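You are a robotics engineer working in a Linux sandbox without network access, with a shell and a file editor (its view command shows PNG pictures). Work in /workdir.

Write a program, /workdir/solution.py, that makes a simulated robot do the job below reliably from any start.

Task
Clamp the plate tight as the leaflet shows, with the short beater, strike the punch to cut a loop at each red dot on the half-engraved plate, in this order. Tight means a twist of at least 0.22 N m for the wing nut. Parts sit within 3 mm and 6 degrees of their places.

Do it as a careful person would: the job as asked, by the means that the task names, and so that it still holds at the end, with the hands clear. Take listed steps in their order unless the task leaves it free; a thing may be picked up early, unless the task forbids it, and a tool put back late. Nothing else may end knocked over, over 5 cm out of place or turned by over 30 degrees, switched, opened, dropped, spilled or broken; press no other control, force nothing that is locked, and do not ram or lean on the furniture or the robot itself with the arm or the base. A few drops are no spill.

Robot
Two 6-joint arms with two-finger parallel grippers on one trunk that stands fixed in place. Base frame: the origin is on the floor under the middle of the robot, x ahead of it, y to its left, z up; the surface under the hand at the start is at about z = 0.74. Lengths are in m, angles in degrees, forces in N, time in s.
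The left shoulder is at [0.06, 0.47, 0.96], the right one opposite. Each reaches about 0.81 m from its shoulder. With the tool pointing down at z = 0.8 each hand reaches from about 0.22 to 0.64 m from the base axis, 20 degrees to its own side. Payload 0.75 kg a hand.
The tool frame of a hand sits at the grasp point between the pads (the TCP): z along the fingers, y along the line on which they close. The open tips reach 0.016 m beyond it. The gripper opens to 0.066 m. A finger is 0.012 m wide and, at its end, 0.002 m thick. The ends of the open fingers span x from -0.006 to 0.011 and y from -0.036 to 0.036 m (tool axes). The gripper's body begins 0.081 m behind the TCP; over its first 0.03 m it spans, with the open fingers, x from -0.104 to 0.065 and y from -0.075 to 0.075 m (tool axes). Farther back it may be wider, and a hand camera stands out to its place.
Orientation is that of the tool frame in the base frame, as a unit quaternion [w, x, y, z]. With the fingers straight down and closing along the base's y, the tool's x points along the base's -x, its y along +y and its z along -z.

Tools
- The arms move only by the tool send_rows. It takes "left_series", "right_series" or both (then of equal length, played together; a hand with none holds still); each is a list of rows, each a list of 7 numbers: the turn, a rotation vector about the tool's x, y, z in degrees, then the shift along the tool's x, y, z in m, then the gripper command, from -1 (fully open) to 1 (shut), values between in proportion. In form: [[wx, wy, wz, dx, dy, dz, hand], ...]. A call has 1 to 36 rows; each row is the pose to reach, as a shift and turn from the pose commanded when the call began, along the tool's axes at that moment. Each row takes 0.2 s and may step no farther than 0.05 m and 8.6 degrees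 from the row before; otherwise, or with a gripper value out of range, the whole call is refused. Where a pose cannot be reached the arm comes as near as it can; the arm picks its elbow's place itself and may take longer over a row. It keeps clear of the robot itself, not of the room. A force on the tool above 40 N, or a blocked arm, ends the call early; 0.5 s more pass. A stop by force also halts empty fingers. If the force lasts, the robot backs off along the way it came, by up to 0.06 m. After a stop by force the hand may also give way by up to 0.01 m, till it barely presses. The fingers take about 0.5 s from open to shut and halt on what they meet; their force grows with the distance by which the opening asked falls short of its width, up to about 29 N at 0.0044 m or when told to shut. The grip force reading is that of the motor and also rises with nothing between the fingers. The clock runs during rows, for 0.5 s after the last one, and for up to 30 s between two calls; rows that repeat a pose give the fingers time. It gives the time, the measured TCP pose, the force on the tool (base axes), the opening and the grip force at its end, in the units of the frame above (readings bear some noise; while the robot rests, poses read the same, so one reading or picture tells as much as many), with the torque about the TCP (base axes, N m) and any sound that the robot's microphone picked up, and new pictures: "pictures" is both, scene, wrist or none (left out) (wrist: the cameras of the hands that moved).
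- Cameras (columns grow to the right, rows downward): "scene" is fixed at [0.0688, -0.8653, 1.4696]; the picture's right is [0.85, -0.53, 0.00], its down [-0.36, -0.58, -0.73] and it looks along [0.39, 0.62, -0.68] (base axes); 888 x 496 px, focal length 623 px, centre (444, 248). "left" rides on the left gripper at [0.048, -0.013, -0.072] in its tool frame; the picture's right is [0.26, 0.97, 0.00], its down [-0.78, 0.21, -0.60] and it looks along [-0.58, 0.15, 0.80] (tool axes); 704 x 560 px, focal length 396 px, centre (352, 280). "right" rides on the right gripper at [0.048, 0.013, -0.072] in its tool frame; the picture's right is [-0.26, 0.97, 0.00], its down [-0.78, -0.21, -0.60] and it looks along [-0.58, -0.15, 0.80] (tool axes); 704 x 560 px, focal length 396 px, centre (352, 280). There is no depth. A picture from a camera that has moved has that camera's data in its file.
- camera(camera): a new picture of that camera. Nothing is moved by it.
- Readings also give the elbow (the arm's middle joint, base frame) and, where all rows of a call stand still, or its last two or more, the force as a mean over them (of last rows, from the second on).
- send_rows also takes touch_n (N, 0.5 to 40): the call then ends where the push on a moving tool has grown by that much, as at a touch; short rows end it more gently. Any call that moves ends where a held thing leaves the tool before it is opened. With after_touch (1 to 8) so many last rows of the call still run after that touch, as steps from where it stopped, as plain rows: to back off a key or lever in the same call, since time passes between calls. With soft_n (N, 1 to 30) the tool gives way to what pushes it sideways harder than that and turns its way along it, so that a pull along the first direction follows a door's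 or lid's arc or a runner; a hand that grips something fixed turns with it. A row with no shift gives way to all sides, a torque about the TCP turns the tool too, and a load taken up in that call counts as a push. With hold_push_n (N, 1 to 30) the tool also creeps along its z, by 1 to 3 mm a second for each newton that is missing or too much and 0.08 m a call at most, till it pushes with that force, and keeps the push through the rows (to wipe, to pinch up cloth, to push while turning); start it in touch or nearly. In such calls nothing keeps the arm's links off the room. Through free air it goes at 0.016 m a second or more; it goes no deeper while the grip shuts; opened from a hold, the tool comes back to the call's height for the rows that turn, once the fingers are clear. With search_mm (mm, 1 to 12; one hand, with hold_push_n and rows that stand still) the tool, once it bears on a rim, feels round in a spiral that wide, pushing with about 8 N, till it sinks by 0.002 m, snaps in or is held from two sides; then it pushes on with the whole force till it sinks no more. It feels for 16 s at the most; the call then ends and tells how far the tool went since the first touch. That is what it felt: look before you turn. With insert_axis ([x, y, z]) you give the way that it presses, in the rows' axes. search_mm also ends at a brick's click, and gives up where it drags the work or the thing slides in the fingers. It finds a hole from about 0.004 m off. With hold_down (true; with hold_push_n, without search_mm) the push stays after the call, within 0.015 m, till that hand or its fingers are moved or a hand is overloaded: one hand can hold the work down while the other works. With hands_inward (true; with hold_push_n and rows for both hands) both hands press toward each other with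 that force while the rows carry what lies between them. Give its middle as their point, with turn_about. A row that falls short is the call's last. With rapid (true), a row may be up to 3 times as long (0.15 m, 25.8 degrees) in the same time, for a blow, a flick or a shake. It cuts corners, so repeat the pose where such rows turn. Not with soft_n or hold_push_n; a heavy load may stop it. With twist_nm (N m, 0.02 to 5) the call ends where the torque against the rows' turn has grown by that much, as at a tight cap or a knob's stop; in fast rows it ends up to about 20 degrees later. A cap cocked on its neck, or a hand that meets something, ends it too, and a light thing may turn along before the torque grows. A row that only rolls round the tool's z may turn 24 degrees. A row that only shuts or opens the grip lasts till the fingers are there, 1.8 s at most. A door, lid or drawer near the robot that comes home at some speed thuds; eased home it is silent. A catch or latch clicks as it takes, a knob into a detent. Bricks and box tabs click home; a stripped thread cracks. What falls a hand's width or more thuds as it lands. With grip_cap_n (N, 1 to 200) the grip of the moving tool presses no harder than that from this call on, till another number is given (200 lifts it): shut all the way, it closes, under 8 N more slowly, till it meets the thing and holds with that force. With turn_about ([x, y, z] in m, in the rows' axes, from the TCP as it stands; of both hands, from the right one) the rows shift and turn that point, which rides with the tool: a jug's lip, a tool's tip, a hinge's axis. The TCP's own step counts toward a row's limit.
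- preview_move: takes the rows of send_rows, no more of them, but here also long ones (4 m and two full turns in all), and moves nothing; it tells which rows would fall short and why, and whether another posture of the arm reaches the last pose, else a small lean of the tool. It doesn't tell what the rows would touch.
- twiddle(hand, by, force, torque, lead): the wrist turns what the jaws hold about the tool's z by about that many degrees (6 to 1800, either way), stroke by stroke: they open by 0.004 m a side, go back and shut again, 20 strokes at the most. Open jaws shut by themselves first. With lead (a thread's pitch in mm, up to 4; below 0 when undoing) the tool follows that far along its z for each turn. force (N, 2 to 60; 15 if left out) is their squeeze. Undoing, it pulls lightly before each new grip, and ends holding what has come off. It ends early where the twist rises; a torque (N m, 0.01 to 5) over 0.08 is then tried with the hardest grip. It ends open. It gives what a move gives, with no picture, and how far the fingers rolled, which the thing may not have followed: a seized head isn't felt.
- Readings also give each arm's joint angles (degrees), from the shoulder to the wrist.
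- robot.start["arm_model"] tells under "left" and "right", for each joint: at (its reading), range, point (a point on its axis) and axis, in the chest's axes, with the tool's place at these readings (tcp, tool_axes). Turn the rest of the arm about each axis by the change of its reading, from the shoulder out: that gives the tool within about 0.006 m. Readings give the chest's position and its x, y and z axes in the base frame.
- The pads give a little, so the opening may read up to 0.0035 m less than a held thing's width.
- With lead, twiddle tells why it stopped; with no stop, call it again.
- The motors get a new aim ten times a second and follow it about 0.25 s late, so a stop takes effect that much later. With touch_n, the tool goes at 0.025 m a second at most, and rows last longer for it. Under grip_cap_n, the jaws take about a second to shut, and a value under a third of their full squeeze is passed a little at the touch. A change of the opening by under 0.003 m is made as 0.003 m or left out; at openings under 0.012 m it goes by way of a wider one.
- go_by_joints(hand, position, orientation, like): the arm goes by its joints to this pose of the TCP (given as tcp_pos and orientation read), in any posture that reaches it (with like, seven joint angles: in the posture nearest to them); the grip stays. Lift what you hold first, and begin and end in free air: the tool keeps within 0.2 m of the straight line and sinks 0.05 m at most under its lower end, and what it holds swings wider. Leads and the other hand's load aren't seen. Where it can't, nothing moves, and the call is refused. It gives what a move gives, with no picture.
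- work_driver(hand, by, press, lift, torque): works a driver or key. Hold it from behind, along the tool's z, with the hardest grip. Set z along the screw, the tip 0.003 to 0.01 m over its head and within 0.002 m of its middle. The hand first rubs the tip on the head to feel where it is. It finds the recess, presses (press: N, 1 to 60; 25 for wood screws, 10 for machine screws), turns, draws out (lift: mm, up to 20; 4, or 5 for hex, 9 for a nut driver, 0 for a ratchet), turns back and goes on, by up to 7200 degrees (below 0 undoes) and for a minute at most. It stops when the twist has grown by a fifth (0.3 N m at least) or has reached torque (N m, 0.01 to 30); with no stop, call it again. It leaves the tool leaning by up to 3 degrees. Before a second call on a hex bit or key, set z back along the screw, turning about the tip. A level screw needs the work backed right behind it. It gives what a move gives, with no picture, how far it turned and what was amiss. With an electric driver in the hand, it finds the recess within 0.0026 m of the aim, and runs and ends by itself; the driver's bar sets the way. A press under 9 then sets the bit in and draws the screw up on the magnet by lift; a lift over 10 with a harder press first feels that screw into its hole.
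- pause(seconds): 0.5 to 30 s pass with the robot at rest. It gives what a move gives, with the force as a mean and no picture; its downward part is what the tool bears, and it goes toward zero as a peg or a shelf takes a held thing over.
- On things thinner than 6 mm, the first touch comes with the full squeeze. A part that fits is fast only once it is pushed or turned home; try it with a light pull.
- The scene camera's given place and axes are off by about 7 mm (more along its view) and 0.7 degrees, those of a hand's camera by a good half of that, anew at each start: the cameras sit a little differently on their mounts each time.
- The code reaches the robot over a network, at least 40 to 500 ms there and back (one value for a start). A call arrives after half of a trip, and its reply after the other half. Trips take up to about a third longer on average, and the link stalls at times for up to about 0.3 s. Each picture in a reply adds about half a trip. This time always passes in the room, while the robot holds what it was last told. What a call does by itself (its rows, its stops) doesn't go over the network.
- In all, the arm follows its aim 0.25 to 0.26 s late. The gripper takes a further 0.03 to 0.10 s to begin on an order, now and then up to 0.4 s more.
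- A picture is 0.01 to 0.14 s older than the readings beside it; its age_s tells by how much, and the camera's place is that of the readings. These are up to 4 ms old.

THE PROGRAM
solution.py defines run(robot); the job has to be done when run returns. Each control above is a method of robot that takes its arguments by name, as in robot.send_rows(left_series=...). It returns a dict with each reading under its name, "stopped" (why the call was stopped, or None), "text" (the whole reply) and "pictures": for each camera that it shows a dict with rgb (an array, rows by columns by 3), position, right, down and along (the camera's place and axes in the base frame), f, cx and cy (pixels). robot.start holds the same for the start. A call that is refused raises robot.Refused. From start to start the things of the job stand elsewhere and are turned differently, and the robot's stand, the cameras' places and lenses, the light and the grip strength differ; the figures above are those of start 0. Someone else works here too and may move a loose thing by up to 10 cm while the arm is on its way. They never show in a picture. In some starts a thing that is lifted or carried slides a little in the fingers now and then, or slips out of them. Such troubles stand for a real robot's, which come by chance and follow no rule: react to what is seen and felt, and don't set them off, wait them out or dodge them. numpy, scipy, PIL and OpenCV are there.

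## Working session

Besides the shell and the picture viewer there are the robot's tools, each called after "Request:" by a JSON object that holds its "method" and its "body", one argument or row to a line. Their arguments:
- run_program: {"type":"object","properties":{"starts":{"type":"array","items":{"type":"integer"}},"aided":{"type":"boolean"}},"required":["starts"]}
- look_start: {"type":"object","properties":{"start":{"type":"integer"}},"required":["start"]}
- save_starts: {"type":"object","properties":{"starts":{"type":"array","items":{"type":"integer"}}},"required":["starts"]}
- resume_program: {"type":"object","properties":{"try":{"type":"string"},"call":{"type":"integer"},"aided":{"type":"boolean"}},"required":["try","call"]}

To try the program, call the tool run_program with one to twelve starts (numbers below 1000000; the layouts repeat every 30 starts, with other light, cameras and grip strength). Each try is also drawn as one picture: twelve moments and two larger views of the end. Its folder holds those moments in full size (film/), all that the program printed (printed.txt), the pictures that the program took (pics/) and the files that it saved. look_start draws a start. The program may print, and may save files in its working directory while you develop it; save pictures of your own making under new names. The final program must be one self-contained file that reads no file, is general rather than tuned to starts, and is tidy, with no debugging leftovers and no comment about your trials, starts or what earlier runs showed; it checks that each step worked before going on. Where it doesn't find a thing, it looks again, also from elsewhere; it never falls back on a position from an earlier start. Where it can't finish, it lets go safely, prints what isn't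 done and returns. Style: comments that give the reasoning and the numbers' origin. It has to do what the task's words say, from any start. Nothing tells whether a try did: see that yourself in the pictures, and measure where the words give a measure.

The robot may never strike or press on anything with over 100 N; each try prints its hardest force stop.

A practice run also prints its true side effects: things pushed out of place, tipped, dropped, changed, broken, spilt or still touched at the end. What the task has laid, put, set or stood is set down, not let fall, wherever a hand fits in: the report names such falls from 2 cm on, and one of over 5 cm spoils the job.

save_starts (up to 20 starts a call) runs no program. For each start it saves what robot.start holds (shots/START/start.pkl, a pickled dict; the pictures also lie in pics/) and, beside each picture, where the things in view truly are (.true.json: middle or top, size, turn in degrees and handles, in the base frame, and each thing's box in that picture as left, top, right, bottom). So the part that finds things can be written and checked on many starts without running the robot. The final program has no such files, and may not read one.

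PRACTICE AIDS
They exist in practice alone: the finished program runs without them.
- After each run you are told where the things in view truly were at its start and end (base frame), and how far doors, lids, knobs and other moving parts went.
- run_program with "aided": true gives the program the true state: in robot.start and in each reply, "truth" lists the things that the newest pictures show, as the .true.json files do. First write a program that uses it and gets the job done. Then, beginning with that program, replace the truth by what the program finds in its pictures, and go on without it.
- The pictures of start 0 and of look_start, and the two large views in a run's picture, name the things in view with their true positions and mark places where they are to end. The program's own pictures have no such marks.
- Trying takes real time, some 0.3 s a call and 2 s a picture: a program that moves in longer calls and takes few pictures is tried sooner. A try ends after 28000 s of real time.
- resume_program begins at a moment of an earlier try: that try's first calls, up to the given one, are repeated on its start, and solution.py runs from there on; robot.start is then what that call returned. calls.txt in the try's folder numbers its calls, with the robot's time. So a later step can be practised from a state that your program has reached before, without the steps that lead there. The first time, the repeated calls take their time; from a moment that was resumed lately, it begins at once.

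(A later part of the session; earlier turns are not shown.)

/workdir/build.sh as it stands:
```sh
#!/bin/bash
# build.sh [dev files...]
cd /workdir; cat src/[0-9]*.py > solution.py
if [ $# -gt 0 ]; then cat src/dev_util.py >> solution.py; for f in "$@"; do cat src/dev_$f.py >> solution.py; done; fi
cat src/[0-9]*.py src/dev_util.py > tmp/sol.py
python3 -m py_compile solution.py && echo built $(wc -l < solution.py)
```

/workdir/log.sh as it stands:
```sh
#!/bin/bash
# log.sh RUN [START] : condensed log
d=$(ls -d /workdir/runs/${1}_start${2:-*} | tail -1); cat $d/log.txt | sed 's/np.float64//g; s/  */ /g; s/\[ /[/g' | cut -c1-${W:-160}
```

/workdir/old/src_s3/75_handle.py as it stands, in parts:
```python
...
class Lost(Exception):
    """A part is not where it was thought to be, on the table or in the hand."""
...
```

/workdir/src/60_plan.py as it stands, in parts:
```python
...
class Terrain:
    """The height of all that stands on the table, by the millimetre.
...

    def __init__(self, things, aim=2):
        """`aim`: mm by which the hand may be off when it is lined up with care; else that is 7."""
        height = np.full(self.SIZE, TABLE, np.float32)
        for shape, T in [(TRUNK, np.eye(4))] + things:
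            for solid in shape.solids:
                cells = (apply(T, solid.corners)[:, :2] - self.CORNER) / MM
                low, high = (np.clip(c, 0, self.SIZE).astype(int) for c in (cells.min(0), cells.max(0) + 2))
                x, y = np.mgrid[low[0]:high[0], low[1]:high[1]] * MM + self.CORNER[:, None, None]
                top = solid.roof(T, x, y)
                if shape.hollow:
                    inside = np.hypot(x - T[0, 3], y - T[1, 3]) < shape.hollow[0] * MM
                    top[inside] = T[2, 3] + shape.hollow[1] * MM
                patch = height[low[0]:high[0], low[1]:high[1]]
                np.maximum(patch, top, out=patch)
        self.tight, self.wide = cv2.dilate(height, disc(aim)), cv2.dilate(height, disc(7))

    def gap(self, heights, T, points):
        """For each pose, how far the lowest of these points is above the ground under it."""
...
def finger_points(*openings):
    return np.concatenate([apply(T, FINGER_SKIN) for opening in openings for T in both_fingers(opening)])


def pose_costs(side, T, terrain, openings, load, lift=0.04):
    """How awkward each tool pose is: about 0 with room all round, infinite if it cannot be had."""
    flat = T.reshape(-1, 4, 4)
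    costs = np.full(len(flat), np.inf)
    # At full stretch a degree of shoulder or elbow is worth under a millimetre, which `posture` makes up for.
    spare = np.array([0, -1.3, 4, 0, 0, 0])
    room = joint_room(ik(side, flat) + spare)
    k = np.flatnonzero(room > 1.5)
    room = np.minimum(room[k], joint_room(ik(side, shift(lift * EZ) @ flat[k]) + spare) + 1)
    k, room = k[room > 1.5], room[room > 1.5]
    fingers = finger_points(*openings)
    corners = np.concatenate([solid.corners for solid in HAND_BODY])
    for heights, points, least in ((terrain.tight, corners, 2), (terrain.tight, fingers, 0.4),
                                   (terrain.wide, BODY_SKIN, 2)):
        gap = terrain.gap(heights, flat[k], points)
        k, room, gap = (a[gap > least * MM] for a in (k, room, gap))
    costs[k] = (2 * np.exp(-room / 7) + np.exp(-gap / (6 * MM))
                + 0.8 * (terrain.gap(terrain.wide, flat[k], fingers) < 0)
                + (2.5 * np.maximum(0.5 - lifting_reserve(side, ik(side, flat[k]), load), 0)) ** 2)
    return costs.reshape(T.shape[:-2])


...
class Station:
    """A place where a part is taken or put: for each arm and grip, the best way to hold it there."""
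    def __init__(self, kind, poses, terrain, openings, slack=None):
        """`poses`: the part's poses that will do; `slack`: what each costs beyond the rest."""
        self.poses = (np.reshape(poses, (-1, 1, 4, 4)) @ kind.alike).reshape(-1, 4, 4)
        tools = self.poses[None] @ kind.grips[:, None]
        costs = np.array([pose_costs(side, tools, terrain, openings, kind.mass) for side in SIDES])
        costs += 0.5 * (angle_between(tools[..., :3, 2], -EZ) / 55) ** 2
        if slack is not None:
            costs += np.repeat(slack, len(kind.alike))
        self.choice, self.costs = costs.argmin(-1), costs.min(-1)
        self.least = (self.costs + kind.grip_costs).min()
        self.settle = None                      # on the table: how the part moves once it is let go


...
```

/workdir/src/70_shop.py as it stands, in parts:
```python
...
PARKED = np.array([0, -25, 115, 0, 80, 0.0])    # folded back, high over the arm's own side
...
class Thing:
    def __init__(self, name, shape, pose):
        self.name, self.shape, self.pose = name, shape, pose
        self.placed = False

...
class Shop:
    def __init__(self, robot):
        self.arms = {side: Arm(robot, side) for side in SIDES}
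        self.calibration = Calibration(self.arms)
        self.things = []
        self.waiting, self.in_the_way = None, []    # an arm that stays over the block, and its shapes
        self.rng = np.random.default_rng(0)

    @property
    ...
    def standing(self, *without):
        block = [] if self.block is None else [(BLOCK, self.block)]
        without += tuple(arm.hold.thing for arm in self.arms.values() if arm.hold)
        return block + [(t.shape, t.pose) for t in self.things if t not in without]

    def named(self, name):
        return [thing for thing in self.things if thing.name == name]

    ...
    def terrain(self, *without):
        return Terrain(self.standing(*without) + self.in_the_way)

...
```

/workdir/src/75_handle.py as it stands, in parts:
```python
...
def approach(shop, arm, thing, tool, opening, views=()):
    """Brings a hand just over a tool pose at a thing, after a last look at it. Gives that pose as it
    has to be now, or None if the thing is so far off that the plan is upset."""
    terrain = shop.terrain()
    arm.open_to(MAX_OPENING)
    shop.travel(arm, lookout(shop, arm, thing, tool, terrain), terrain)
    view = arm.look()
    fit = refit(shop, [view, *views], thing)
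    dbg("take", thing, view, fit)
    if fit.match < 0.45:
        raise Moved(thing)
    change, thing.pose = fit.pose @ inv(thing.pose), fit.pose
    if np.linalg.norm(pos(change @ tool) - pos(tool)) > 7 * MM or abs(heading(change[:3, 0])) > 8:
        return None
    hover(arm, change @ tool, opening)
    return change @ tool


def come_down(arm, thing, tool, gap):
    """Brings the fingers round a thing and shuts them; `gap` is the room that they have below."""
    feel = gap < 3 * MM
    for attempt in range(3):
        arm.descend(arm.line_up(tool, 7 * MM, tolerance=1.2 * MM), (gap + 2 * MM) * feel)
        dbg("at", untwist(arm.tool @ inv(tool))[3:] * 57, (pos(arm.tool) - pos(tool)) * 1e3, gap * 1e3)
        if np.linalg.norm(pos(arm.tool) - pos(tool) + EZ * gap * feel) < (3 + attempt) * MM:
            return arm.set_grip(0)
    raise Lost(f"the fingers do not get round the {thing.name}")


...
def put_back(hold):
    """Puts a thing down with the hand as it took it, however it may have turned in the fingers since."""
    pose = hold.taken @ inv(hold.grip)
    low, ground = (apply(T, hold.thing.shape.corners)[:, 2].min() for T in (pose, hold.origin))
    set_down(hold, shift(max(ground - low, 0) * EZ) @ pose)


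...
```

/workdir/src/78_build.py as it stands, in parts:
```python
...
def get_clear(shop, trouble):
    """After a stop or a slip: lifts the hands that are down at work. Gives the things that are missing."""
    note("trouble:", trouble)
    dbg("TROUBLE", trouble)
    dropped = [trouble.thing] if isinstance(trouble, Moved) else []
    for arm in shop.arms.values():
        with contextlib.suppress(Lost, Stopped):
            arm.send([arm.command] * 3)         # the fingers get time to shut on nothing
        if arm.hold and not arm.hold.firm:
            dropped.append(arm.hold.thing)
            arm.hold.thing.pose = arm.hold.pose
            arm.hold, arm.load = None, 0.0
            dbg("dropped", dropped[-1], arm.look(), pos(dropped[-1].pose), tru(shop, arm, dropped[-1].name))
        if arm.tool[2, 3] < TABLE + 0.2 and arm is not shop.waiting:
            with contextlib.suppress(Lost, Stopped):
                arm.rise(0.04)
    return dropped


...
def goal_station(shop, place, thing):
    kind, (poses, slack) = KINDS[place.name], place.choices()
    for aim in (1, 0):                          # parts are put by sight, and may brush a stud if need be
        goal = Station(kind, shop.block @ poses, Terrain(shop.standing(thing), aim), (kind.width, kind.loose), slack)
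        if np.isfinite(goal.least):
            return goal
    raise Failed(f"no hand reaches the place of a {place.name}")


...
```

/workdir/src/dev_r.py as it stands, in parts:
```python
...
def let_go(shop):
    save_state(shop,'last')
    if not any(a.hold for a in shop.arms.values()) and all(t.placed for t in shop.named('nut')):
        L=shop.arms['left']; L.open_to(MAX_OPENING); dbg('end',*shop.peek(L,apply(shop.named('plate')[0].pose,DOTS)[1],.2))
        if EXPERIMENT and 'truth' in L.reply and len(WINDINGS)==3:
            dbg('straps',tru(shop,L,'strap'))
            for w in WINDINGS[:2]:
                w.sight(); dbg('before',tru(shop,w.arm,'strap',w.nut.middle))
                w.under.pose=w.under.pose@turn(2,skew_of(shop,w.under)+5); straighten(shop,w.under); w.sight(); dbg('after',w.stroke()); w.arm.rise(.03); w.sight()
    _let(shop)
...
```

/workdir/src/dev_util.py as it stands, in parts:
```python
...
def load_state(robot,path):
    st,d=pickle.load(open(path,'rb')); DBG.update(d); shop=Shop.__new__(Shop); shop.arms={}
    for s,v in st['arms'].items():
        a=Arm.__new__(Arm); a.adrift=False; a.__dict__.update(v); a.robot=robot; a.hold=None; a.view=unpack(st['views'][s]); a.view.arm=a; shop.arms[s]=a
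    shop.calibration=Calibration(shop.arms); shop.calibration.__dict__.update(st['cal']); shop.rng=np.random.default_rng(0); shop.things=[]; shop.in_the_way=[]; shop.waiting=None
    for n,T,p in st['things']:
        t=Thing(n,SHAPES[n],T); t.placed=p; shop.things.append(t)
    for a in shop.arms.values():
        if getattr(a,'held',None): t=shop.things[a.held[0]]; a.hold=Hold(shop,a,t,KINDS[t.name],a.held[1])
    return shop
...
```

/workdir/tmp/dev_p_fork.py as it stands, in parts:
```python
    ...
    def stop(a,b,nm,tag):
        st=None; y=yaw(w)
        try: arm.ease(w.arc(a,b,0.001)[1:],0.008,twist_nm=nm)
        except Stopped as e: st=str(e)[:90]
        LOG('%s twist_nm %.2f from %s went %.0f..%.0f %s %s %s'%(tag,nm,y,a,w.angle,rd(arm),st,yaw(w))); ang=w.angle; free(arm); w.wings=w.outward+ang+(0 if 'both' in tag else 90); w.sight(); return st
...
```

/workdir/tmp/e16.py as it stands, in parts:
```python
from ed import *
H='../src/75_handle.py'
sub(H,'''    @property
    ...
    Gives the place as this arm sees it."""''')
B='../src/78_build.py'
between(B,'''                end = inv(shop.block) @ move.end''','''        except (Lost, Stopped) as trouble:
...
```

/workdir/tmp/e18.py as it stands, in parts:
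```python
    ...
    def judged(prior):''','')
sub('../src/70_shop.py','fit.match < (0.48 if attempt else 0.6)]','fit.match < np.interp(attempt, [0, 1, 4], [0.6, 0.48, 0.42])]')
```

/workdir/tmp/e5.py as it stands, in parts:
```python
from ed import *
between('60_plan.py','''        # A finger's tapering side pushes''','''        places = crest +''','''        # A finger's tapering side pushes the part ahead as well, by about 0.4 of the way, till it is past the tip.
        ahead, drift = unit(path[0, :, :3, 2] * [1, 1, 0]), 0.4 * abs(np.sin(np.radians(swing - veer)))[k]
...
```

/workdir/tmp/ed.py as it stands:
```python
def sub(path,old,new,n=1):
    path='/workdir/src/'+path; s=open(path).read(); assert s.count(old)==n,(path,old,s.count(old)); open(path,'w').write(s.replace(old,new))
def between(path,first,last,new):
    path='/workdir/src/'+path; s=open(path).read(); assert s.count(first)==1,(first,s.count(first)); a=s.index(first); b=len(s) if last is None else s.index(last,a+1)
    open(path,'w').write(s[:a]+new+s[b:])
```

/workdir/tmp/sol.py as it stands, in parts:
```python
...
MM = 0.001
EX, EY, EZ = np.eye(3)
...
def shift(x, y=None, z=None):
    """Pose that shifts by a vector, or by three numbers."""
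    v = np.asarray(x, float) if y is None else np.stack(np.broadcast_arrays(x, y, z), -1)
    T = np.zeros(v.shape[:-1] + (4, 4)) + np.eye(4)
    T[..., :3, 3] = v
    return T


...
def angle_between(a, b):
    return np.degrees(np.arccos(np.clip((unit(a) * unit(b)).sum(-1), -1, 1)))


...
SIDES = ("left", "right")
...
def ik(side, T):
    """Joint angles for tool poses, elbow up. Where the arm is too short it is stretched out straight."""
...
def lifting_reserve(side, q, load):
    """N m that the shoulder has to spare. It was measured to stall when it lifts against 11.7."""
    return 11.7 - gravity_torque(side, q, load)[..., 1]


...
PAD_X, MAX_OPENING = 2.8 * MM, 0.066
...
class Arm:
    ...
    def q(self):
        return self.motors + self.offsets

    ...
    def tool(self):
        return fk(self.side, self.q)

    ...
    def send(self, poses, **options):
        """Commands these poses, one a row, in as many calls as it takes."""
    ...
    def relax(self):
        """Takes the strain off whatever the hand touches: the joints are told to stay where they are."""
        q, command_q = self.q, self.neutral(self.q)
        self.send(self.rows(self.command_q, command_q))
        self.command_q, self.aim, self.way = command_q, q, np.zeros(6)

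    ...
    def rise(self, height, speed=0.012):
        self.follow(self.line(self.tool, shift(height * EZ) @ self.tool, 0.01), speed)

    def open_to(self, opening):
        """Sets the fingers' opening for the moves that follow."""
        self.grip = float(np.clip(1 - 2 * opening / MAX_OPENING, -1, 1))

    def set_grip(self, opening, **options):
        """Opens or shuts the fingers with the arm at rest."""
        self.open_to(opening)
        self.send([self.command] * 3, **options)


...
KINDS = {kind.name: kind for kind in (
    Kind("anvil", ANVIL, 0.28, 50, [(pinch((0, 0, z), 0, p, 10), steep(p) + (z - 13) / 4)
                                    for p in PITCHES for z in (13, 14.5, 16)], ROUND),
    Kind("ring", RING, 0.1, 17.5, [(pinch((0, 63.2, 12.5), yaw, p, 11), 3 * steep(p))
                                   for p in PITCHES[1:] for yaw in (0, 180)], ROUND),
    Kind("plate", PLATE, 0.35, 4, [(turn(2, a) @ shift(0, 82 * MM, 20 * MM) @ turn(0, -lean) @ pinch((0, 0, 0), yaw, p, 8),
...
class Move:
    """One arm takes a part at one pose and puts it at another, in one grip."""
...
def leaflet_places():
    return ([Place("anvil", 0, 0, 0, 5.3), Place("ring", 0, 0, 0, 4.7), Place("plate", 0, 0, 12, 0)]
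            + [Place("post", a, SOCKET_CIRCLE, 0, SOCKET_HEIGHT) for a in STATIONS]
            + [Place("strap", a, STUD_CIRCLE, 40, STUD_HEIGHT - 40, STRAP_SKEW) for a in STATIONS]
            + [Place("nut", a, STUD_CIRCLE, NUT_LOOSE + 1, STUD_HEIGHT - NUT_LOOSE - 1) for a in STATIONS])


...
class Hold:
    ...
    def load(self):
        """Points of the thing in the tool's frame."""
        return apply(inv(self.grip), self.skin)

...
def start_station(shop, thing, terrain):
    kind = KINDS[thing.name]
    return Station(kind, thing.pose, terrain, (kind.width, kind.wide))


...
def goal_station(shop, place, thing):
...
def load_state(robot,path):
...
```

View /workdir/tmp/a.png

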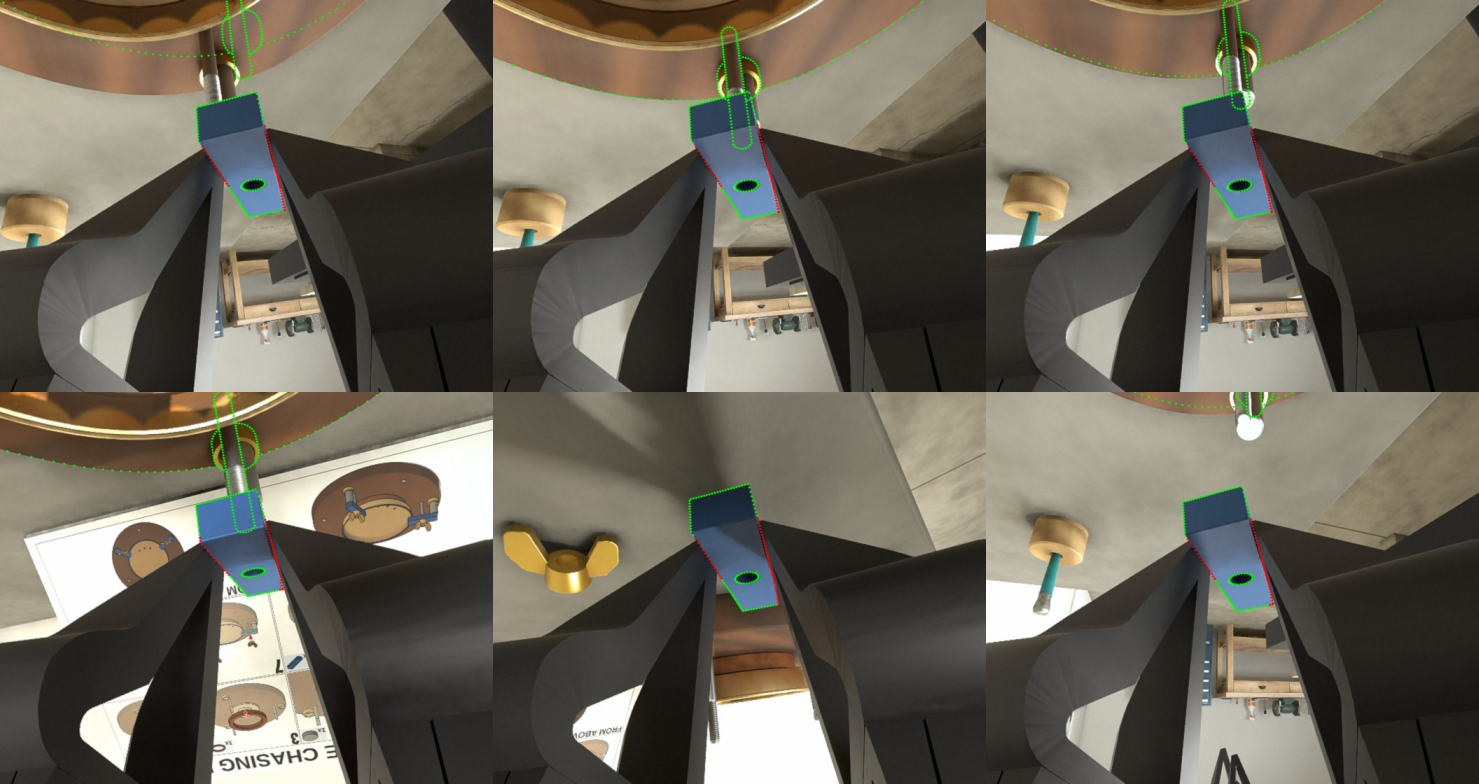

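```bash
cd /workdir; python3 - <<'E'
import pickle,collections
c=collections.Counter()
for s in range(40):
    d=pickle.load(open(f'shots/{s}/start.pkl','rb'))
    m=d['arm_model']['right']
    c[str(m['range'])]+=1
print(c)
E
sed -n 60,209p src/10_kin.py; grep -h "ADRIFT" runs/08[35]_*/log.txt runs/07[1]_*/log.txt | awk '{print $4,$5,$(NF-5),$(NF-4),$(NF-3)}' | sort | uniq -c | sort -rn | head -20
```

```text
Counter({'[[-175.0, 175.0], [-104.0, 70.0], [0.0, 0.0], [2.0, 178.0], [-175.0, 175.0], [-105.0, 126.0], [-175.0, 175.0]]': 40})


def shift(x, y=None, z=None):
    """Pose that shifts by a vector, or by three numbers."""
    v = np.asarray(x, float) if y is None else np.stack(np.broadcast_arrays(x, y, z), -1)
    T = np.zeros(v.shape[:-1] + (4, 4)) + np.eye(4)
    T[..., :3, 3] = v
    return T


def twist(v):
    """Pose from a shift and a rotation vector in radians (six numbers)."""
    T = shift(v[:3])
    T[:3, :3] = Rotation.from_rotvec(v[3:]).as_matrix()
    return T


def untwist(T):
    return np.concatenate([pos(T), Rotation.from_matrix(T[..., :3, :3]).as_rotvec()], -1)


def inv(T):
    return np.linalg.inv(T)


def pos(T):
    return T[..., :3, 3]


def apply(T, points):
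    return points @ np.swapaxes(T[..., :3, :3], -1, -2) + T[..., None, :3, 3]


def angle_between(a, b):
    return np.degrees(np.arccos(np.clip((unit(a) * unit(b)).sum(-1), -1, 1)))


def heading(v):
    return np.degrees(np.arctan2(v[..., 1], v[..., 0]))


def wrap(degrees, period=360):
    return (degrees + period / 2) % period - period / 2


def about(point, T):
    """The motion T, carried out about a point instead of the origin."""
    return shift(point) @ T @ shift(-np.asarray(point))


def pointing(yaw, pitch=0.0):
    """Tool axes with the fingers down and closing across `yaw`, then tipped forward by `pitch`."""
    return turn(2, yaw) @ turn(1, 180 - np.asarray(pitch, float))


# ----------------------------------------------------------------------------------------------
# Arm kinematics. Lengths and joint ranges are those of robot.start["arm_model"]; the left arm's
# joints 1, 4 and 6 count the other way round.
# ----------------------------------------------------------------------------------------------

SIDES = ("left", "right")
SHOULDER = {"left": np.array([0.06, 0.47, 0.96]), "right": np.array([0.06, -0.47, 0.96])}
JOINT_SIGN = {"left": np.array([-1, 1, 1, -1, 1, -1.0]), "right": np.ones(6)}
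UPPER_ARM, FOREARM, HAND = np.array([0.05955, 0, 0.3]), 0.3, 0.2
# Ranges with room for offsets and friction. The elbow stays bent by 9 degrees and the wrist by
# 14, since rows are poses and a straight elbow or wrist leaves the joints undetermined.
Q_LOW = np.array([-100, -60, 20, -165, 14, -168.0])
Q_HIGH = np.array([100, 69, 165, 165, 121, 168.0])


def nearest_side(point):
    return "left" if point[1] > 0 else "right"


def links(side, q):
    """Frames after each of the six joints; the last one is the tool's."""
    waist = shift(SHOULDER[side]) @ turn(2, q[..., 0])
    upper = waist @ turn(1, q[..., 1])
    fore = upper @ shift(UPPER_ARM) @ turn(1, q[..., 2])
    rolled = fore @ shift(FOREARM * EZ) @ turn(2, q[..., 3])
    wrist = rolled @ turn(1, q[..., 4])
    return waist, upper, fore, rolled, wrist, wrist @ shift(HAND * EZ) @ turn(2, q[..., 5])


def fk(side, q):
    return links(side, q)[-1]


def ik(side, T):
    """Joint angles for tool poses, elbow up. Where the arm is too short it is stretched out straight."""
    w = pos(T) - HAND * T[..., :3, 2] - SHOULDER[side]
    upper, crook = np.linalg.norm(UPPER_ARM), np.arctan2(UPPER_ARM[0], UPPER_ARM[2])
    c = ((w ** 2).sum(-1) - upper ** 2 - FOREARM ** 2) / (2 * upper * FOREARM)
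    bend = np.arccos(np.clip(c, -1, 1))
    lean = (np.arctan2(np.hypot(w[..., 0], w[..., 1]), w[..., 2])
            - np.arctan2(FOREARM * np.sin(bend), upper + FOREARM * np.cos(bend)))
    q1, q2, q3 = heading(w), np.degrees(lean - crook), np.degrees(bend + crook)
    M = turn(1, -q2 - q3) @ turn(2, -q1) @ T
    q5 = np.degrees(np.arccos(np.clip(M[..., 2, 2], -1, 1)))
    q6 = np.degrees(np.arctan2(M[..., 2, 1], -M[..., 2, 0]))
    return np.stack([q1, q2, q3, heading(M[..., :3, 2]), q5, q6], -1)


def joint_room(q):
    """Degrees left to the nearest end of a joint's range; below zero if out of reach."""
    return np.minimum(q - Q_LOW, Q_HIGH - q).min(-1)


def posture(side, T, near, point=np.zeros(3), keep=()):
    """Joint angles for a tool pose. At the end of the reach, or with some joints kept as in `near`,
    the hand tips a little instead, so that `point` (tool frame) still gets to its place."""
    q = ik(side, T)
    if joint_room(q) >= 0 and not keep:
        return q
    if keep or abs(q - near).max() < 45:
        q = np.array(near)
    free = np.setdiff1d(range(6), keep)

    def misses(x):
        q[free] = x
        F = fk(side, q)
        return np.r_[pos((F - T) @ shift(point)) / (0.1 * MM), np.degrees(untwist(F @ inv(T))[3:])]

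    low, high = Q_LOW[free], Q_HIGH[free]
    q[free] = least_squares(misses, np.clip(q[free], low + 1e-3, high - 1e-3), bounds=(low, high), max_nfev=40).x
    return q


def jacobian(side, q):
    """Shift (m) and turn (rad) of the tool, in base axes, for one degree of each joint."""
    frames = links(side, q)
    axes = np.array([T[:3, k] for T, k in zip(frames, (2, 1, 1, 2, 1, 2))])
    arms = pos(frames[-1]) - np.array([pos(T) for T in frames])
    return np.radians(np.c_[np.cross(axes, arms), axes].T)


def gravity_torque(side, q, load):
    """N m on each joint from the links (about 0.8, 0.7 and 0.9 kg) and a load at the TCP."""
    frames = links(side, q)
    s, e, w, t = (pos(frames[k]) for k in (1, 2, 3, 5))
    masses = [(0.8, s + 0.7 * (e - s), 1), (0.73, e + 0.55 * (w - e), 2),
              (0.9, w + 0.4 * (t - w), 5), (load, t, 5)]
    return np.stack([sum((np.cross(c - pos(T), -9.81 * m * EZ) * T[..., :3, k]).sum(-1)
                         for m, c, last in masses if j <= last)
                     for j, (T, k) in enumerate(zip(frames, (2, 1, 1, 2, 1, 2)))], -1)


def lifting_reserve(side, q, load):
    """N m that the shoulder has to spare. It was measured to stall when it lifts against 11.7."""
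    return 11.7 - gravity_torque(side, q, load)[..., 1]
      8 right 0.03 31. 53. 44.
      8 left 0.03 [-49. 57. 39.
      6 right 0.03 32. 54. 41.
      5 right 0.03 25. 58. 36.
      5 right 0.03 24. 54. 44.
      5 left 0.03 [-49. 54. 44.
      4 right 0.03 34. 58. 33.
      4 left 0.03 [-49. 57. 38.
      3 right 0.03 32. 57. 37.
      3 right 0.03 31. 53. 45.
      3 right 0.03 25. 58. 37.
      3 right 0.01 74. 38. 106.
      3 left 0.03 [-47. 58. 37.
      2 right 0.03 32. 57. 38.
      2 right 0.03 24. 54. 43.
      2 right 0.03 22. 39. 79.
      2 right 0.012 74. 32. 106.
      2 right 0.01 74. 36. 106.
      2 right 0.01 42. 63. 22.
      2 right 0.008 42. 64. 24.
```

```bash
cd /workdir/tmp; cat > e3.py <<'E'
from ed import *
F='60_plan.py'
sub(F,'''    def __init__(self, things, aim=2):
        """`aim`: mm by which the hand may be off when it is lined up with care; else that is 7."""
''','''    def __init__(self, things, aim=2, awkward=()):
        """`aim`: mm by which the hand may be off when it is lined up with care; else that is 7.
        `awkward`: arms and postures in which something has gone amiss."""
        self.awkward = awkward
''')
sub(F,'''    costs[k] = (2 * np.exp(-room / 7) + np.exp(-gap / (6 * MM))
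                + 0.8 * (terrain.gap(terrain.wide, flat[k], fingers) < 0)
                + (2.5 * np.maximum(0.5 - lifting_reserve(side, ik(side, flat[k]), load), 0)) ** 2)
''','''    q = ik(side, flat[k])
    costs[k] = (2 * np.exp(-room / 7) + np.exp(-gap / (6 * MM))
                + 0.8 * (terrain.gap(terrain.wide, flat[k], fingers) < 0)
                + (2.5 * np.maximum(0.5 - lifting_reserve(side, q, load), 0)) ** 2
                + sum(2 * np.exp(-0.5 * (((q - bad)[:, :5] / 12) ** 2).sum(-1))
                      for arm, bad in terrain.awkward if arm == side))
''')
sub(F,'''        """`poses`: the part's poses that will do; `slack`: what each costs beyond the rest."""''',
'''        """`poses`: the part's poses that will do; `slack`: in the clamp, what each costs beyond the rest."""''')
sub(F,'''            costs += np.repeat(slack, len(kind.alike))
''','''            # Fine work wants a bent elbow; a nearly straight arm follows small steps badly.
            elbows = np.array([ik(side, tools)[..., 2] for side in SIDES])
            costs += np.repeat(slack, len(kind.alike)) + (np.maximum(28 - elbows, 0) / 3) ** 2
''')
F='70_shop.py'
sub(F,'''        self.rng = np.random.default_rng(0)
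''','''        self.awkward = []                       # arms and postures in which something has gone amiss
        self.rng = np.random.default_rng(0)
''')
sub(F,'''        return Terrain(self.standing(*without) + self.in_the_way)''','''        return Terrain(self.standing(*without) + self.in_the_way, awkward=self.awkward)''')
F='78_build.py'
sub(F,'''        goal = Station(kind, shop.block @ poses, Terrain(shop.standing(thing), aim), (kind.width, kind.loose), slack)
''','''        terrain = Terrain(shop.standing(thing), aim, shop.awkward)
        goal = Station(kind, shop.block @ poses, terrain, (kind.width, kind.loose), slack)
''')
sub(F,'''    for arm in shop.arms.values():
        with contextlib.suppress(Lost, Stopped):
            arm.send([arm.command] * 3)         # the fingers get time to shut on nothing
''','''    for arm in shop.arms.values():
        if arm.grip == 1 and not arm.hold:      # what it was about to take stays where it is
            arm.open_to(arm.opening + 8 * MM)
        with contextlib.suppress(Lost, Stopped):
            arm.send([arm.command] * 3)         # the fingers get time to open, or to shut on nothing
''')
sub(F,'''    for attempt in range(3):
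        get_clear(shop, trouble)
        try:
            for arm in shop.arms.values():
                if arm.hold:
                    put_back(arm.hold)
''','''    if not isinstance(trouble, Moved):
        shop.awkward += [(arm.side, arm.q) for arm in shop.arms.values() if abs(arm.q - PARKED).max() > 5]
    for attempt in range(3):
        get_clear(shop, trouble)
        try:
            for arm in shop.arms.values():
                if arm.hold:
                    put_back(arm.hold)
''')
F='75_handle.py'
sub(F,'''            return arm.set_grip(0)
    raise Lost(f"the fingers do not get round''','''            # Fingers that bear hard on the table drag the hand aside as they shut, which trips the force stop.
            if arm.force[2] > 12:
                arm.relax()
            return arm.set_grip(0)
    raise Lost(f"the fingers do not get round''')
sub(F,'''    arm.open_to(MAX_OPENING)
    pose, seen = thing.pose, 0
''','''    terrain = shop.terrain()
    if near and terrain.gap(terrain.wide, arm.tool[None], finger_points(arm.opening, MAX_OPENING))[0] < 3 * MM:
        arm.rise(0.02)                          # the fingers might strike a stud as they open
    arm.open_to(MAX_OPENING)
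    pose, seen = thing.pose, 0
''')
sub('dev_util.py',"shop.waiting=None\n","shop.waiting=None; shop.awkward=[]\n")
sub('dev_r.py',"if not any(a.hold for a in shop.arms.values()) and all(","if shop.named('nut') and not any(a.hold for a in shop.arms.values()) and all(")
E
python3 e3.py; cd ..; ./build.sh r; cat src/65_places.py src/90_run.py; grep -h "\] at " runs/085*/log.txt | wc -l
```

```text
built 3274


# ----------------------------------------------------------------------------------------------
# The clamp as the leaflet shows it, in the block's frame and in the leaflet's order. Of three
# like parts the far one comes first, while the hand can still lean over the near places.
# ----------------------------------------------------------------------------------------------

class Place:
    """Where a part belongs. `entry`: how many mm over that it meets the rim or stud that guides it;
    nothing guides the plate."""

    def __init__(self, name, station, radius, height, entry, skew=0):
        self.name, self.entry = name, entry * MM
        self.pose = turn(2, station) @ shift(radius * MM, 0, height * MM) @ turn(2, skew)
        self.thing = None

    def choices(self):
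        """The poses in which the part may be brought, and what each costs."""
        if self.name == "nut":
            return self.pose @ turn(2, np.arange(0, 180, 7.5)), None
        if self.name == "post":
            # The far one is reached only with the stud between the fingers and the hand close over
            # the plate's rim. Half way in it is guided enough to be let go.
            rises, spins = np.repeat([0, 2.5, 5], 3), np.tile([0, 2.5, 5], 3)
            return self.pose @ shift(0, 0, rises * MM) @ turn(2, spins), rises / 8
        return self.pose, None

    def met_by(self, pose):
        """Whether a part at this pose is in place, by two thirds of the 3 mm and 6 degrees allowed."""
        off = inv(self.pose) @ pose
        period = {"plate": 360, "strap": 180}.get(self.name)
        slanted = min(angle_between(off[:3, 2], [EZ, -EZ]))
        dbg("met", self.name, pos(off) * 1e3, slanted, heading(off[:3, 0]))
        if self.name == "nut":                  # it hangs loosely on its stud as yet
            return np.linalg.norm(pos(off)) < 4 * MM and slanted < 10
        # Heights are seen less well from above; a part that rests on a rim is at least 4.7 mm too high.
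        return (np.linalg.norm(pos(off)[:2]) < 2.2 * MM and pos(off)[2] < 3 * MM and slanted < 4
                and not (period and abs(wrap(heading(off[:3, 0]), period)) > 4))

    def claim(self, thing, pose):
        thing.placed = self.met_by(pose)
        self.thing = thing if thing.placed else None


STRAP_TOP, NUT_LOOSE = 52, 59.3                 # mm; a nut slides down its stud that far by itself
STRAP_SKEW = 2.5                                # degrees; tightening drags a strap about that far back


def leaflet_places():
    return ([Place("anvil", 0, 0, 0, 5.3), Place("ring", 0, 0, 0, 4.7), Place("plate", 0, 0, 12, 0)]
            + [Place("post", a, SOCKET_CIRCLE, 0, SOCKET_HEIGHT) for a in STATIONS]
            + [Place("strap", a, STUD_CIRCLE, 40, STUD_HEIGHT - 40, STRAP_SKEW) for a in STATIONS]
            + [Place("nut", a, STUD_CIRCLE, NUT_LOOSE + 1, STUD_HEIGHT - NUT_LOOSE - 1) for a in STATIONS])


# ----------------------------------------------------------------------------------------------
# The job
# ----------------------------------------------------------------------------------------------

def let_go(shop):
    """Puts back whatever the hands hold, and takes them out of the way."""
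    for arm in sorted(2 * list(shop.arms.values()), key=lambda arm: arm is shop.waiting):
        try:
            if arm.hold and arm.hold.thing.name == "punch":
                return_punch(arm.hold, arm.hold.origin)
            elif arm.hold:
                put_back(arm.hold)
            shop.park(arm)
        except Failed as trouble:
            get_clear(shop, trouble)


def run(robot):
    shop, places = Shop(robot), leaflet_places()
    to_do = ["put the clamp together", "tighten the wing nuts", "cut the loops and put the tools back"]
    try:
        shop.survey()
        fetch_early(shop, places)
        for place in places:
            fit_part(shop, place)
        to_do.pop(0)
        tighten_clamp(shop, places)
        to_do.pop(0)
        Chasing(shop).finish()
        to_do.pop(0)
    except Failed as trouble:
        dbg("GIVE UP", trouble)
        note("giving up:", trouble)
    let_go(shop)
    note("not done: " + "; ".join(to_do) if to_do else "done")
245
```

```bash
cd /workdir/tmp; cat > e4.py <<'E'
from ed import *
F='65_places.py'
sub(F,"np.arange(0, 180, 7.5)), None","np.arange(0, 180, 7.5)), np.zeros(24)")
sub(F,"        return self.pose, None\n","        return self.pose, [0]\n")
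E
python3 e4.py; cd ..; ./build.sh r; cd tmp; sed 's|(np.maximum(28 - elbows, 0) / 3) \*\* 2|0|' sol.py > sol0.py; cat > fg.py <<'E'
import sys,importlib,glob,os,numpy as np
mods=[importlib.import_module(m) for m in ('sol0','sol')]
for r in sys.argv[1:]:
    for k in range(3,12):
        f=glob.glob('/workdir/runs/%s/state_p%d.pkl'%(r,k-1))
        if not f: break
        out=[]
        for M in mods:
            shop=M.load_state(None,f[0]); place=M.leaflet_places()[k]; kind=M.KINDS[place.name]
            spare=[t for t in shop.things if t.name==place.name and not t.placed]
            goal=M.goal_station(shop,place,spare[0])
            starts=[M.start_station(shop,t,shop.terrain(t)) for t in spare]
            i=np.argmin([min(M.Move(kind,s,goal).cost,s.least+10) for s in starts])
            m=M.Move(kind,starts[i],goal); q=M.ik(m.side,m.end@m.grip)
            out.append('%s %.1f (least %.1f+%.1f) q2 %.0f q3 %.0f tilt %.0f'%(m.side,m.cost,starts[i].least,goal.least,q[1],q[2],M.angle_between((m.end@m.grip)[:3,2],-M.EZ)))
        if out[0]!=out[1]: print(r,k,place.name,' -> '.join(out),flush=True)
E
(python3 fg.py 085_start188 085_start191 085_start192 085_start195 083_start150 083_start151 > o1.txt &  python3 fg.py 085_start197 085_start199 085_start203 085_start204 085_start206 083_start152 > o2.txt; wait); cat o1.txt o2.txt
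```

```text
built 3274
```

```bash
cd /workdir/tmp; diff sol.py sol0.py; ls ../runs/085_start191/*.pkl; sed -i 's/if out\[0\]!=out\[1\]: print/print/' fg.py; python3 fg.py 085_start191
```

```text
1427c1427
<             costs += np.repeat(slack, len(kind.alike)) + (np.maximum(28 - elbows, 0) / 3) ** 2
---
>             costs += np.repeat(slack, len(kind.alike)) + 0
../runs/085_start191/state_cal.pkl
../runs/085_start191/state_fetched.pkl
../runs/085_start191/state_last.pkl
../runs/085_start191/state_p0.pkl
../runs/085_start191/state_p1.pkl
../runs/085_start191/state_p2.pkl
../runs/085_start191/state_p3.pkl
../runs/085_start191/state_p4.pkl
../runs/085_start191/state_p5.pkl
../runs/085_start191/state_p6.pkl
085_start191 3 post right 2.7 (least 0.0+2.5) q2 65 q3 40 tilt 38 -> right 2.7 (least 0.0+2.5) q2 65 q3 40 tilt 38
085_start191 4 post right 2.2 (least 0.4+0.1) q2 62 q3 41 tilt 30 -> right 2.2 (least 0.4+0.1) q2 62 q3 41 tilt 30
085_start191 5 post right 0.8 (least 0.7+0.0) q2 33 q3 99 tilt 30 -> right 0.8 (least 0.7+0.0) q2 33 q3 99 tilt 30
085_start191 6 strap right 2.4 (least 0.0+1.7) q2 55 q3 54 tilt 38 -> right 2.4 (least 0.0+1.7) q2 55 q3 54 tilt 38
085_start191 7 strap right 4.7 (least 0.1+0.6) q2 66 q3 28 tilt 30 -> right 4.7 (least 0.1+0.6) q2 66 q3 28 tilt 30
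```

```bash
cd /workdir/tmp; cat > e4.py <<'E'
from ed import *
F='60_plan.py'
sub(F,"elbows = np.array([ik(side, tools)[..., 2] for side in SIDES])","elbows = np.array([ik(side, shift(0.04 * EZ) @ tools)[..., 2] for side in SIDES])")
E
python3 e4.py; cd ..; ./build.sh r; cd tmp;  sed 's|(np.maximum(28 - elbows, 0) / 3) \*\* 2|0|' sol.py > sol0.py; sed -i "s/^        print(r,k/        if out[0]!=out[1] or M.ik(m.side,M.shift(.04*M.EZ)@m.end@m.grip)[2]<33: print(r,k/; s/q\[1\],q\[2\],M.angle/q[1],M.ik(m.side,M.shift(.04*M.EZ)@m.end@m.grip)[2],M.angle/" fg.py; (python3 fg.py 085_start188 085_start191 085_start192 085_start195 083_start150 083_start151 083_start154 083_start155 > o1.txt &  python3 fg.py 085_start197 085_start199 085_start203 085_start204 085_start206 083_start152 083_start156 083_start157 > o2.txt; wait); cat o1.txt o2.txt
```

```text
built 3274
085_start188 3 post left inf (least 0.0+3.8) q2 79 q3 11 tilt 40 -> left inf (least 0.0+3.8) q2 79 q3 11 tilt 40
085_start188 6 strap left inf (least 0.0+2.4) q2 78 q3 11 tilt 40 -> left inf (least 0.0+2.4) q2 78 q3 11 tilt 40
085_start191 7 strap right 4.7 (least 0.1+0.6) q2 66 q3 21 tilt 30 -> right 5.6 (least 0.1+0.6) q2 67 q3 29 tilt 40
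085_start192 10 nut left inf (least 0.8+0.1) q2 107 q3 11 tilt 180 -> left inf (least 0.8+0.1) q2 107 q3 11 tilt 180
085_start192 11 nut left inf (least 1.1+0.0) q2 102 q3 11 tilt 180 -> left inf (least 1.1+0.0) q2 102 q3 11 tilt 180
085_start195 3 post left inf (least 0.0+4.1) q2 79 q3 11 tilt 40 -> left inf (least 0.0+4.1) q2 79 q3 11 tilt 40
083_start150 7 strap right 1.3 (least 0.1+0.6) q2 59 q3 33 tilt 10 -> right 1.3 (least 0.1+0.6) q2 59 q3 33 tilt 10
083_start150 11 nut left inf (least 0.8+0.0) q2 103 q3 11 tilt 180 -> left inf (least 0.8+0.0) q2 103 q3 11 tilt 180
083_start155 11 nut left inf (least 0.8+0.0) q2 102 q3 11 tilt 180 -> left inf (least 0.8+0.0) q2 102 q3 11 tilt 180
085_start197 11 nut left inf (least 1.3+0.0) q2 102 q3 11 tilt 180 -> left inf (least 1.3+0.0) q2 102 q3 11 tilt 180
085_start199 3 post right 3.3 (least 0.0+3.0) q2 68 q3 31 tilt 38 -> right 3.3 (least 0.0+3.0) q2 68 q3 31 tilt 38
085_start199 6 strap right 1.9 (least 0.1+1.6) q2 63 q3 32 tilt 30 -> right 1.9 (least 0.1+1.6) q2 63 q3 32 tilt 30
085_start203 6 strap left inf (least 0.0+2.4) q2 78 q3 11 tilt 40 -> left inf (least 0.0+2.4) q2 78 q3 11 tilt 40
085_start203 11 nut left inf (least 2.0+0.1) q2 105 q3 11 tilt 180 -> left inf (least 2.0+0.1) q2 105 q3 11 tilt 180
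085_start204 3 post left inf (least 0.4+4.1) q2 79 q3 11 tilt 40 -> left inf (least 0.4+4.1) q2 79 q3 11 tilt 40
085_start204 6 strap left inf (least 0.0+2.6) q2 78 q3 11 tilt 40 -> left inf (least 0.0+2.6) q2 78 q3 11 tilt 40
085_start204 11 nut left inf (least 2.4+0.1) q2 105 q3 11 tilt 180 -> left inf (least 2.4+0.1) q2 105 q3 11 tilt 180
085_start206 6 strap left inf (least 0.0+2.5) q2 78 q3 11 tilt 40 -> left inf (least 0.0+2.5) q2 78 q3 11 tilt 40
083_start152 7 strap right 1.9 (least 0.1+0.6) q2 62 q3 26 tilt 10 -> right 2.2 (least 0.1+0.6) q2 59 q3 36 tilt 20
083_start152 11 nut left inf (least 0.8+0.0) q2 103 q3 11 tilt 180 -> left inf (least 0.8+0.0) q2 103 q3 11 tilt 180
083_start156 3 post right 3.2 (least 0.1+2.9) q2 67 q3 32 tilt 38 -> right 3.2 (least 0.1+2.9) q2 67 q3 32 tilt 38
083_start157 6 strap right 2.3 (least 0.0+1.7) q2 65 q3 26 tilt 30 -> right 2.3 (least 0.0+1.7) q2 59 q3 43 tilt 38
083_start157 7 strap right 4.8 (least 0.1+0.6) q2 69 q3 30 tilt 48 -> right 4.8 (least 0.1+0.6) q2 69 q3 30 tilt 48
```

```bash
cd /workdir; W=200 ./log.sh 085 207 | grep -B12 -A14 "PIVOTED" | cut -c1-190; for s in 188 204; do W=200 ./log.sh 085 $s | grep -B4 -A2 "TROUBLE" | cut -c1-190; done
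```

```text
[123 307s] seat 0.647 [2.4 -0.3 8.3]
[127 312s] inspect ring m0.98/48 m0.89/117 [0.35 0.48 1.39 1.39 0.87 0.01] #12
[129 319s] inspect ring m0.80/184 m0.92/157 [0.12 0.1 0.19 0.21 0.29 0.01] #13
[129 319s] met ring [0.33 -0.33 0.1 ] 0.4214 52.5
[129 319s] STATE p1 at call 129
[129 319s] plan plate left True 0.2146 0.2146 0 12 12
[131 327s] take plate m0.79/348 [1. 0.3 0. ] #14
[132 331s] line_up 0 1.155 0.2144
[133 333s] descend 0 0.006187 -0.01904 3.185 8.27
[134 334s] at [-0.15 -0.28 -0.02] [0.83 0.59 -0.75] 12.262821
[135 335s] width 0.0042
[136 337s] lifted plate 6.349 5.277 [2.27 0.67] [0.3 -1. -8.2]
[138 343s] PIVOTED plate m0.72/29 #15
[138 343s] TROUBLE the plate has turned in the fingers
[143 355s] held plate m0.77/30 #16
[145 358s] line_up 1 2.468 0.9911
[146 359s] descend 0 0.203 -0.04448 1.204 7.636
[147 360s] down -1.913
[154 372s] find plate 0 [(0.91)] [347.99 329.96 740.94] [0. 0. 1.]
[154 372s] plan plate left True 0.2205 0.2205 0 11 12
[156 381s] take plate m0.75/348 [0.8 0.3 -0.1] #17
[158 387s] line_up 1 0.2929 0.6744
[159 388s] descend 0 0.09106 -0.03247 1.764 6.724
[160 389s] at [-0.45 -0.06 -0.52] [-0.37 -0.14 0.92] 12.3746395
[161 390s] width 0.0042
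[162 392s] lifted plate 6.256 5.195 [2.01 0.7 ] [-1.2 0.7 -8. ]
[166 403s] line_up 1 0.5954 0.3278
[852 1631s] descend 0 0.07305 0.1322 2.689 6.704
[853 1633s] at [-0.05 -0.27 -0.13] [1.11 1.68 0.01] 0.9948015
[854 1634s] width 0.0398
[855 1636s] TEXT stopped in row 3 (right hand): the held thing left the tool; the commanded pose is now the measured one
[855 1636s] TROUBLE stopped in row 3 (right hand): the held thing left the tool; the commanded pose is now the measured one
[858 1639s] dropped nut [0.32 -0.19 0.77] [-191.5 -233.5 -23.5] y-27.0 t110 [-160.2 -126.3 -23.5] y-81.0 t110 [156.9 -296.3 -23.5] y-87.0 t110 #117
[859 1640s] anchor [0. 0. 0. 0. 0. 0.]
--
[909 1743s] line_up 1 1.096 0.8108
[911 1745s] descend 1 0.5 0.09867 1.167 13.11
[912 1747s] at [-0.12 -0.74 -0.46] [1.6 1.08 -0.18] 1.5645027
[913 1748s] width 0.0405
[914 1750s] TROUBLE stopped in row 3 (right hand): the held thing left the tool; the commanded pose is now the measured one
[917 1754s] dropped nut [0.35 -0.08 0.77] [109. 1.4 71.5] y110.0 t0 [-150.3 -115.2 -23.5] y-95.0 t110 [156.9 -296.3 -23.5] y-87.0 t110 #125
[918 1754s] anchor [0.02 -0.04 0.03 -0.31 0.04 0.45]
--
[1934 3377s] miss True [0.04 -0.1 0. ] [0.63 -0.03 -0.13] [-2. 4.7 7.3] [1.53 -0.06 -0.36] [-47.1 22.4 80.5] y-99.0 t0
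[1935 3378s] anchor [0.02 -0.03 0.24 -0.04 -0.16 -0.13]
[1938 3389s] TEXT stops so far: 1
[1938 3389s] TEXT stopped in row 7 (right hand): the arm was blocked; the commanded pose is now the measured one
[1938 3389s] TROUBLE stopped in row 7 (right hand): the arm was blocked; the commanded pose is now the measured one
[1941 3393s] anchor [0.01 -0.03 0.18 -0.16 0. 0.01]
[1943 3401s] ADRIFT left 0.03 [0.02 -1.25 -0.2 -0.23 0.04 0.53] [-63. 36. 100. 105. 55. -137.]
[1450 2749s] tip m0.79/43 0 [-0.2 1. 0. ] 0.8009 #158
[1450 2749s] miss True [-0.18 -0.39 0. ] [0.48 -0.13 -2.21] [-2.7 4.2 5.5] [0.66 0.26 -2.21] [-48.6 26.4 80.5] y-107.0 t1
[1453 2758s] TEXT stops so far: 1
[1453 2758s] TEXT stopped in row 7 (right hand): the arm was blocked; the commanded pose is now the measured one
[1453 2758s] TROUBLE stopped in row 7 (right hand): the arm was blocked; the commanded pose is now the measured one
[1456 2762s] anchor [0. 0.01 0.02 0.05 0.03 0.02]
[1457 2765s] TROUBLE stopped in row 9 (right hand): the arm was blocked; the commanded pose is now the measured one
[1460 2769s] anchor [0.01 0.04 -0.08 -0. -0.01 0.01]
[1461 2771s] TROUBLE stopped in row 7 (right hand): the arm was blocked; the commanded pose is now the measured one
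[1464 2775s] anchor [0.02 0.01 -0.02 0.01 -0.02 0. ]
[1466 2782s] aside -0.5451 [37.31 33.95 79.16 12.77 41.4 -26.19] 1.5
```

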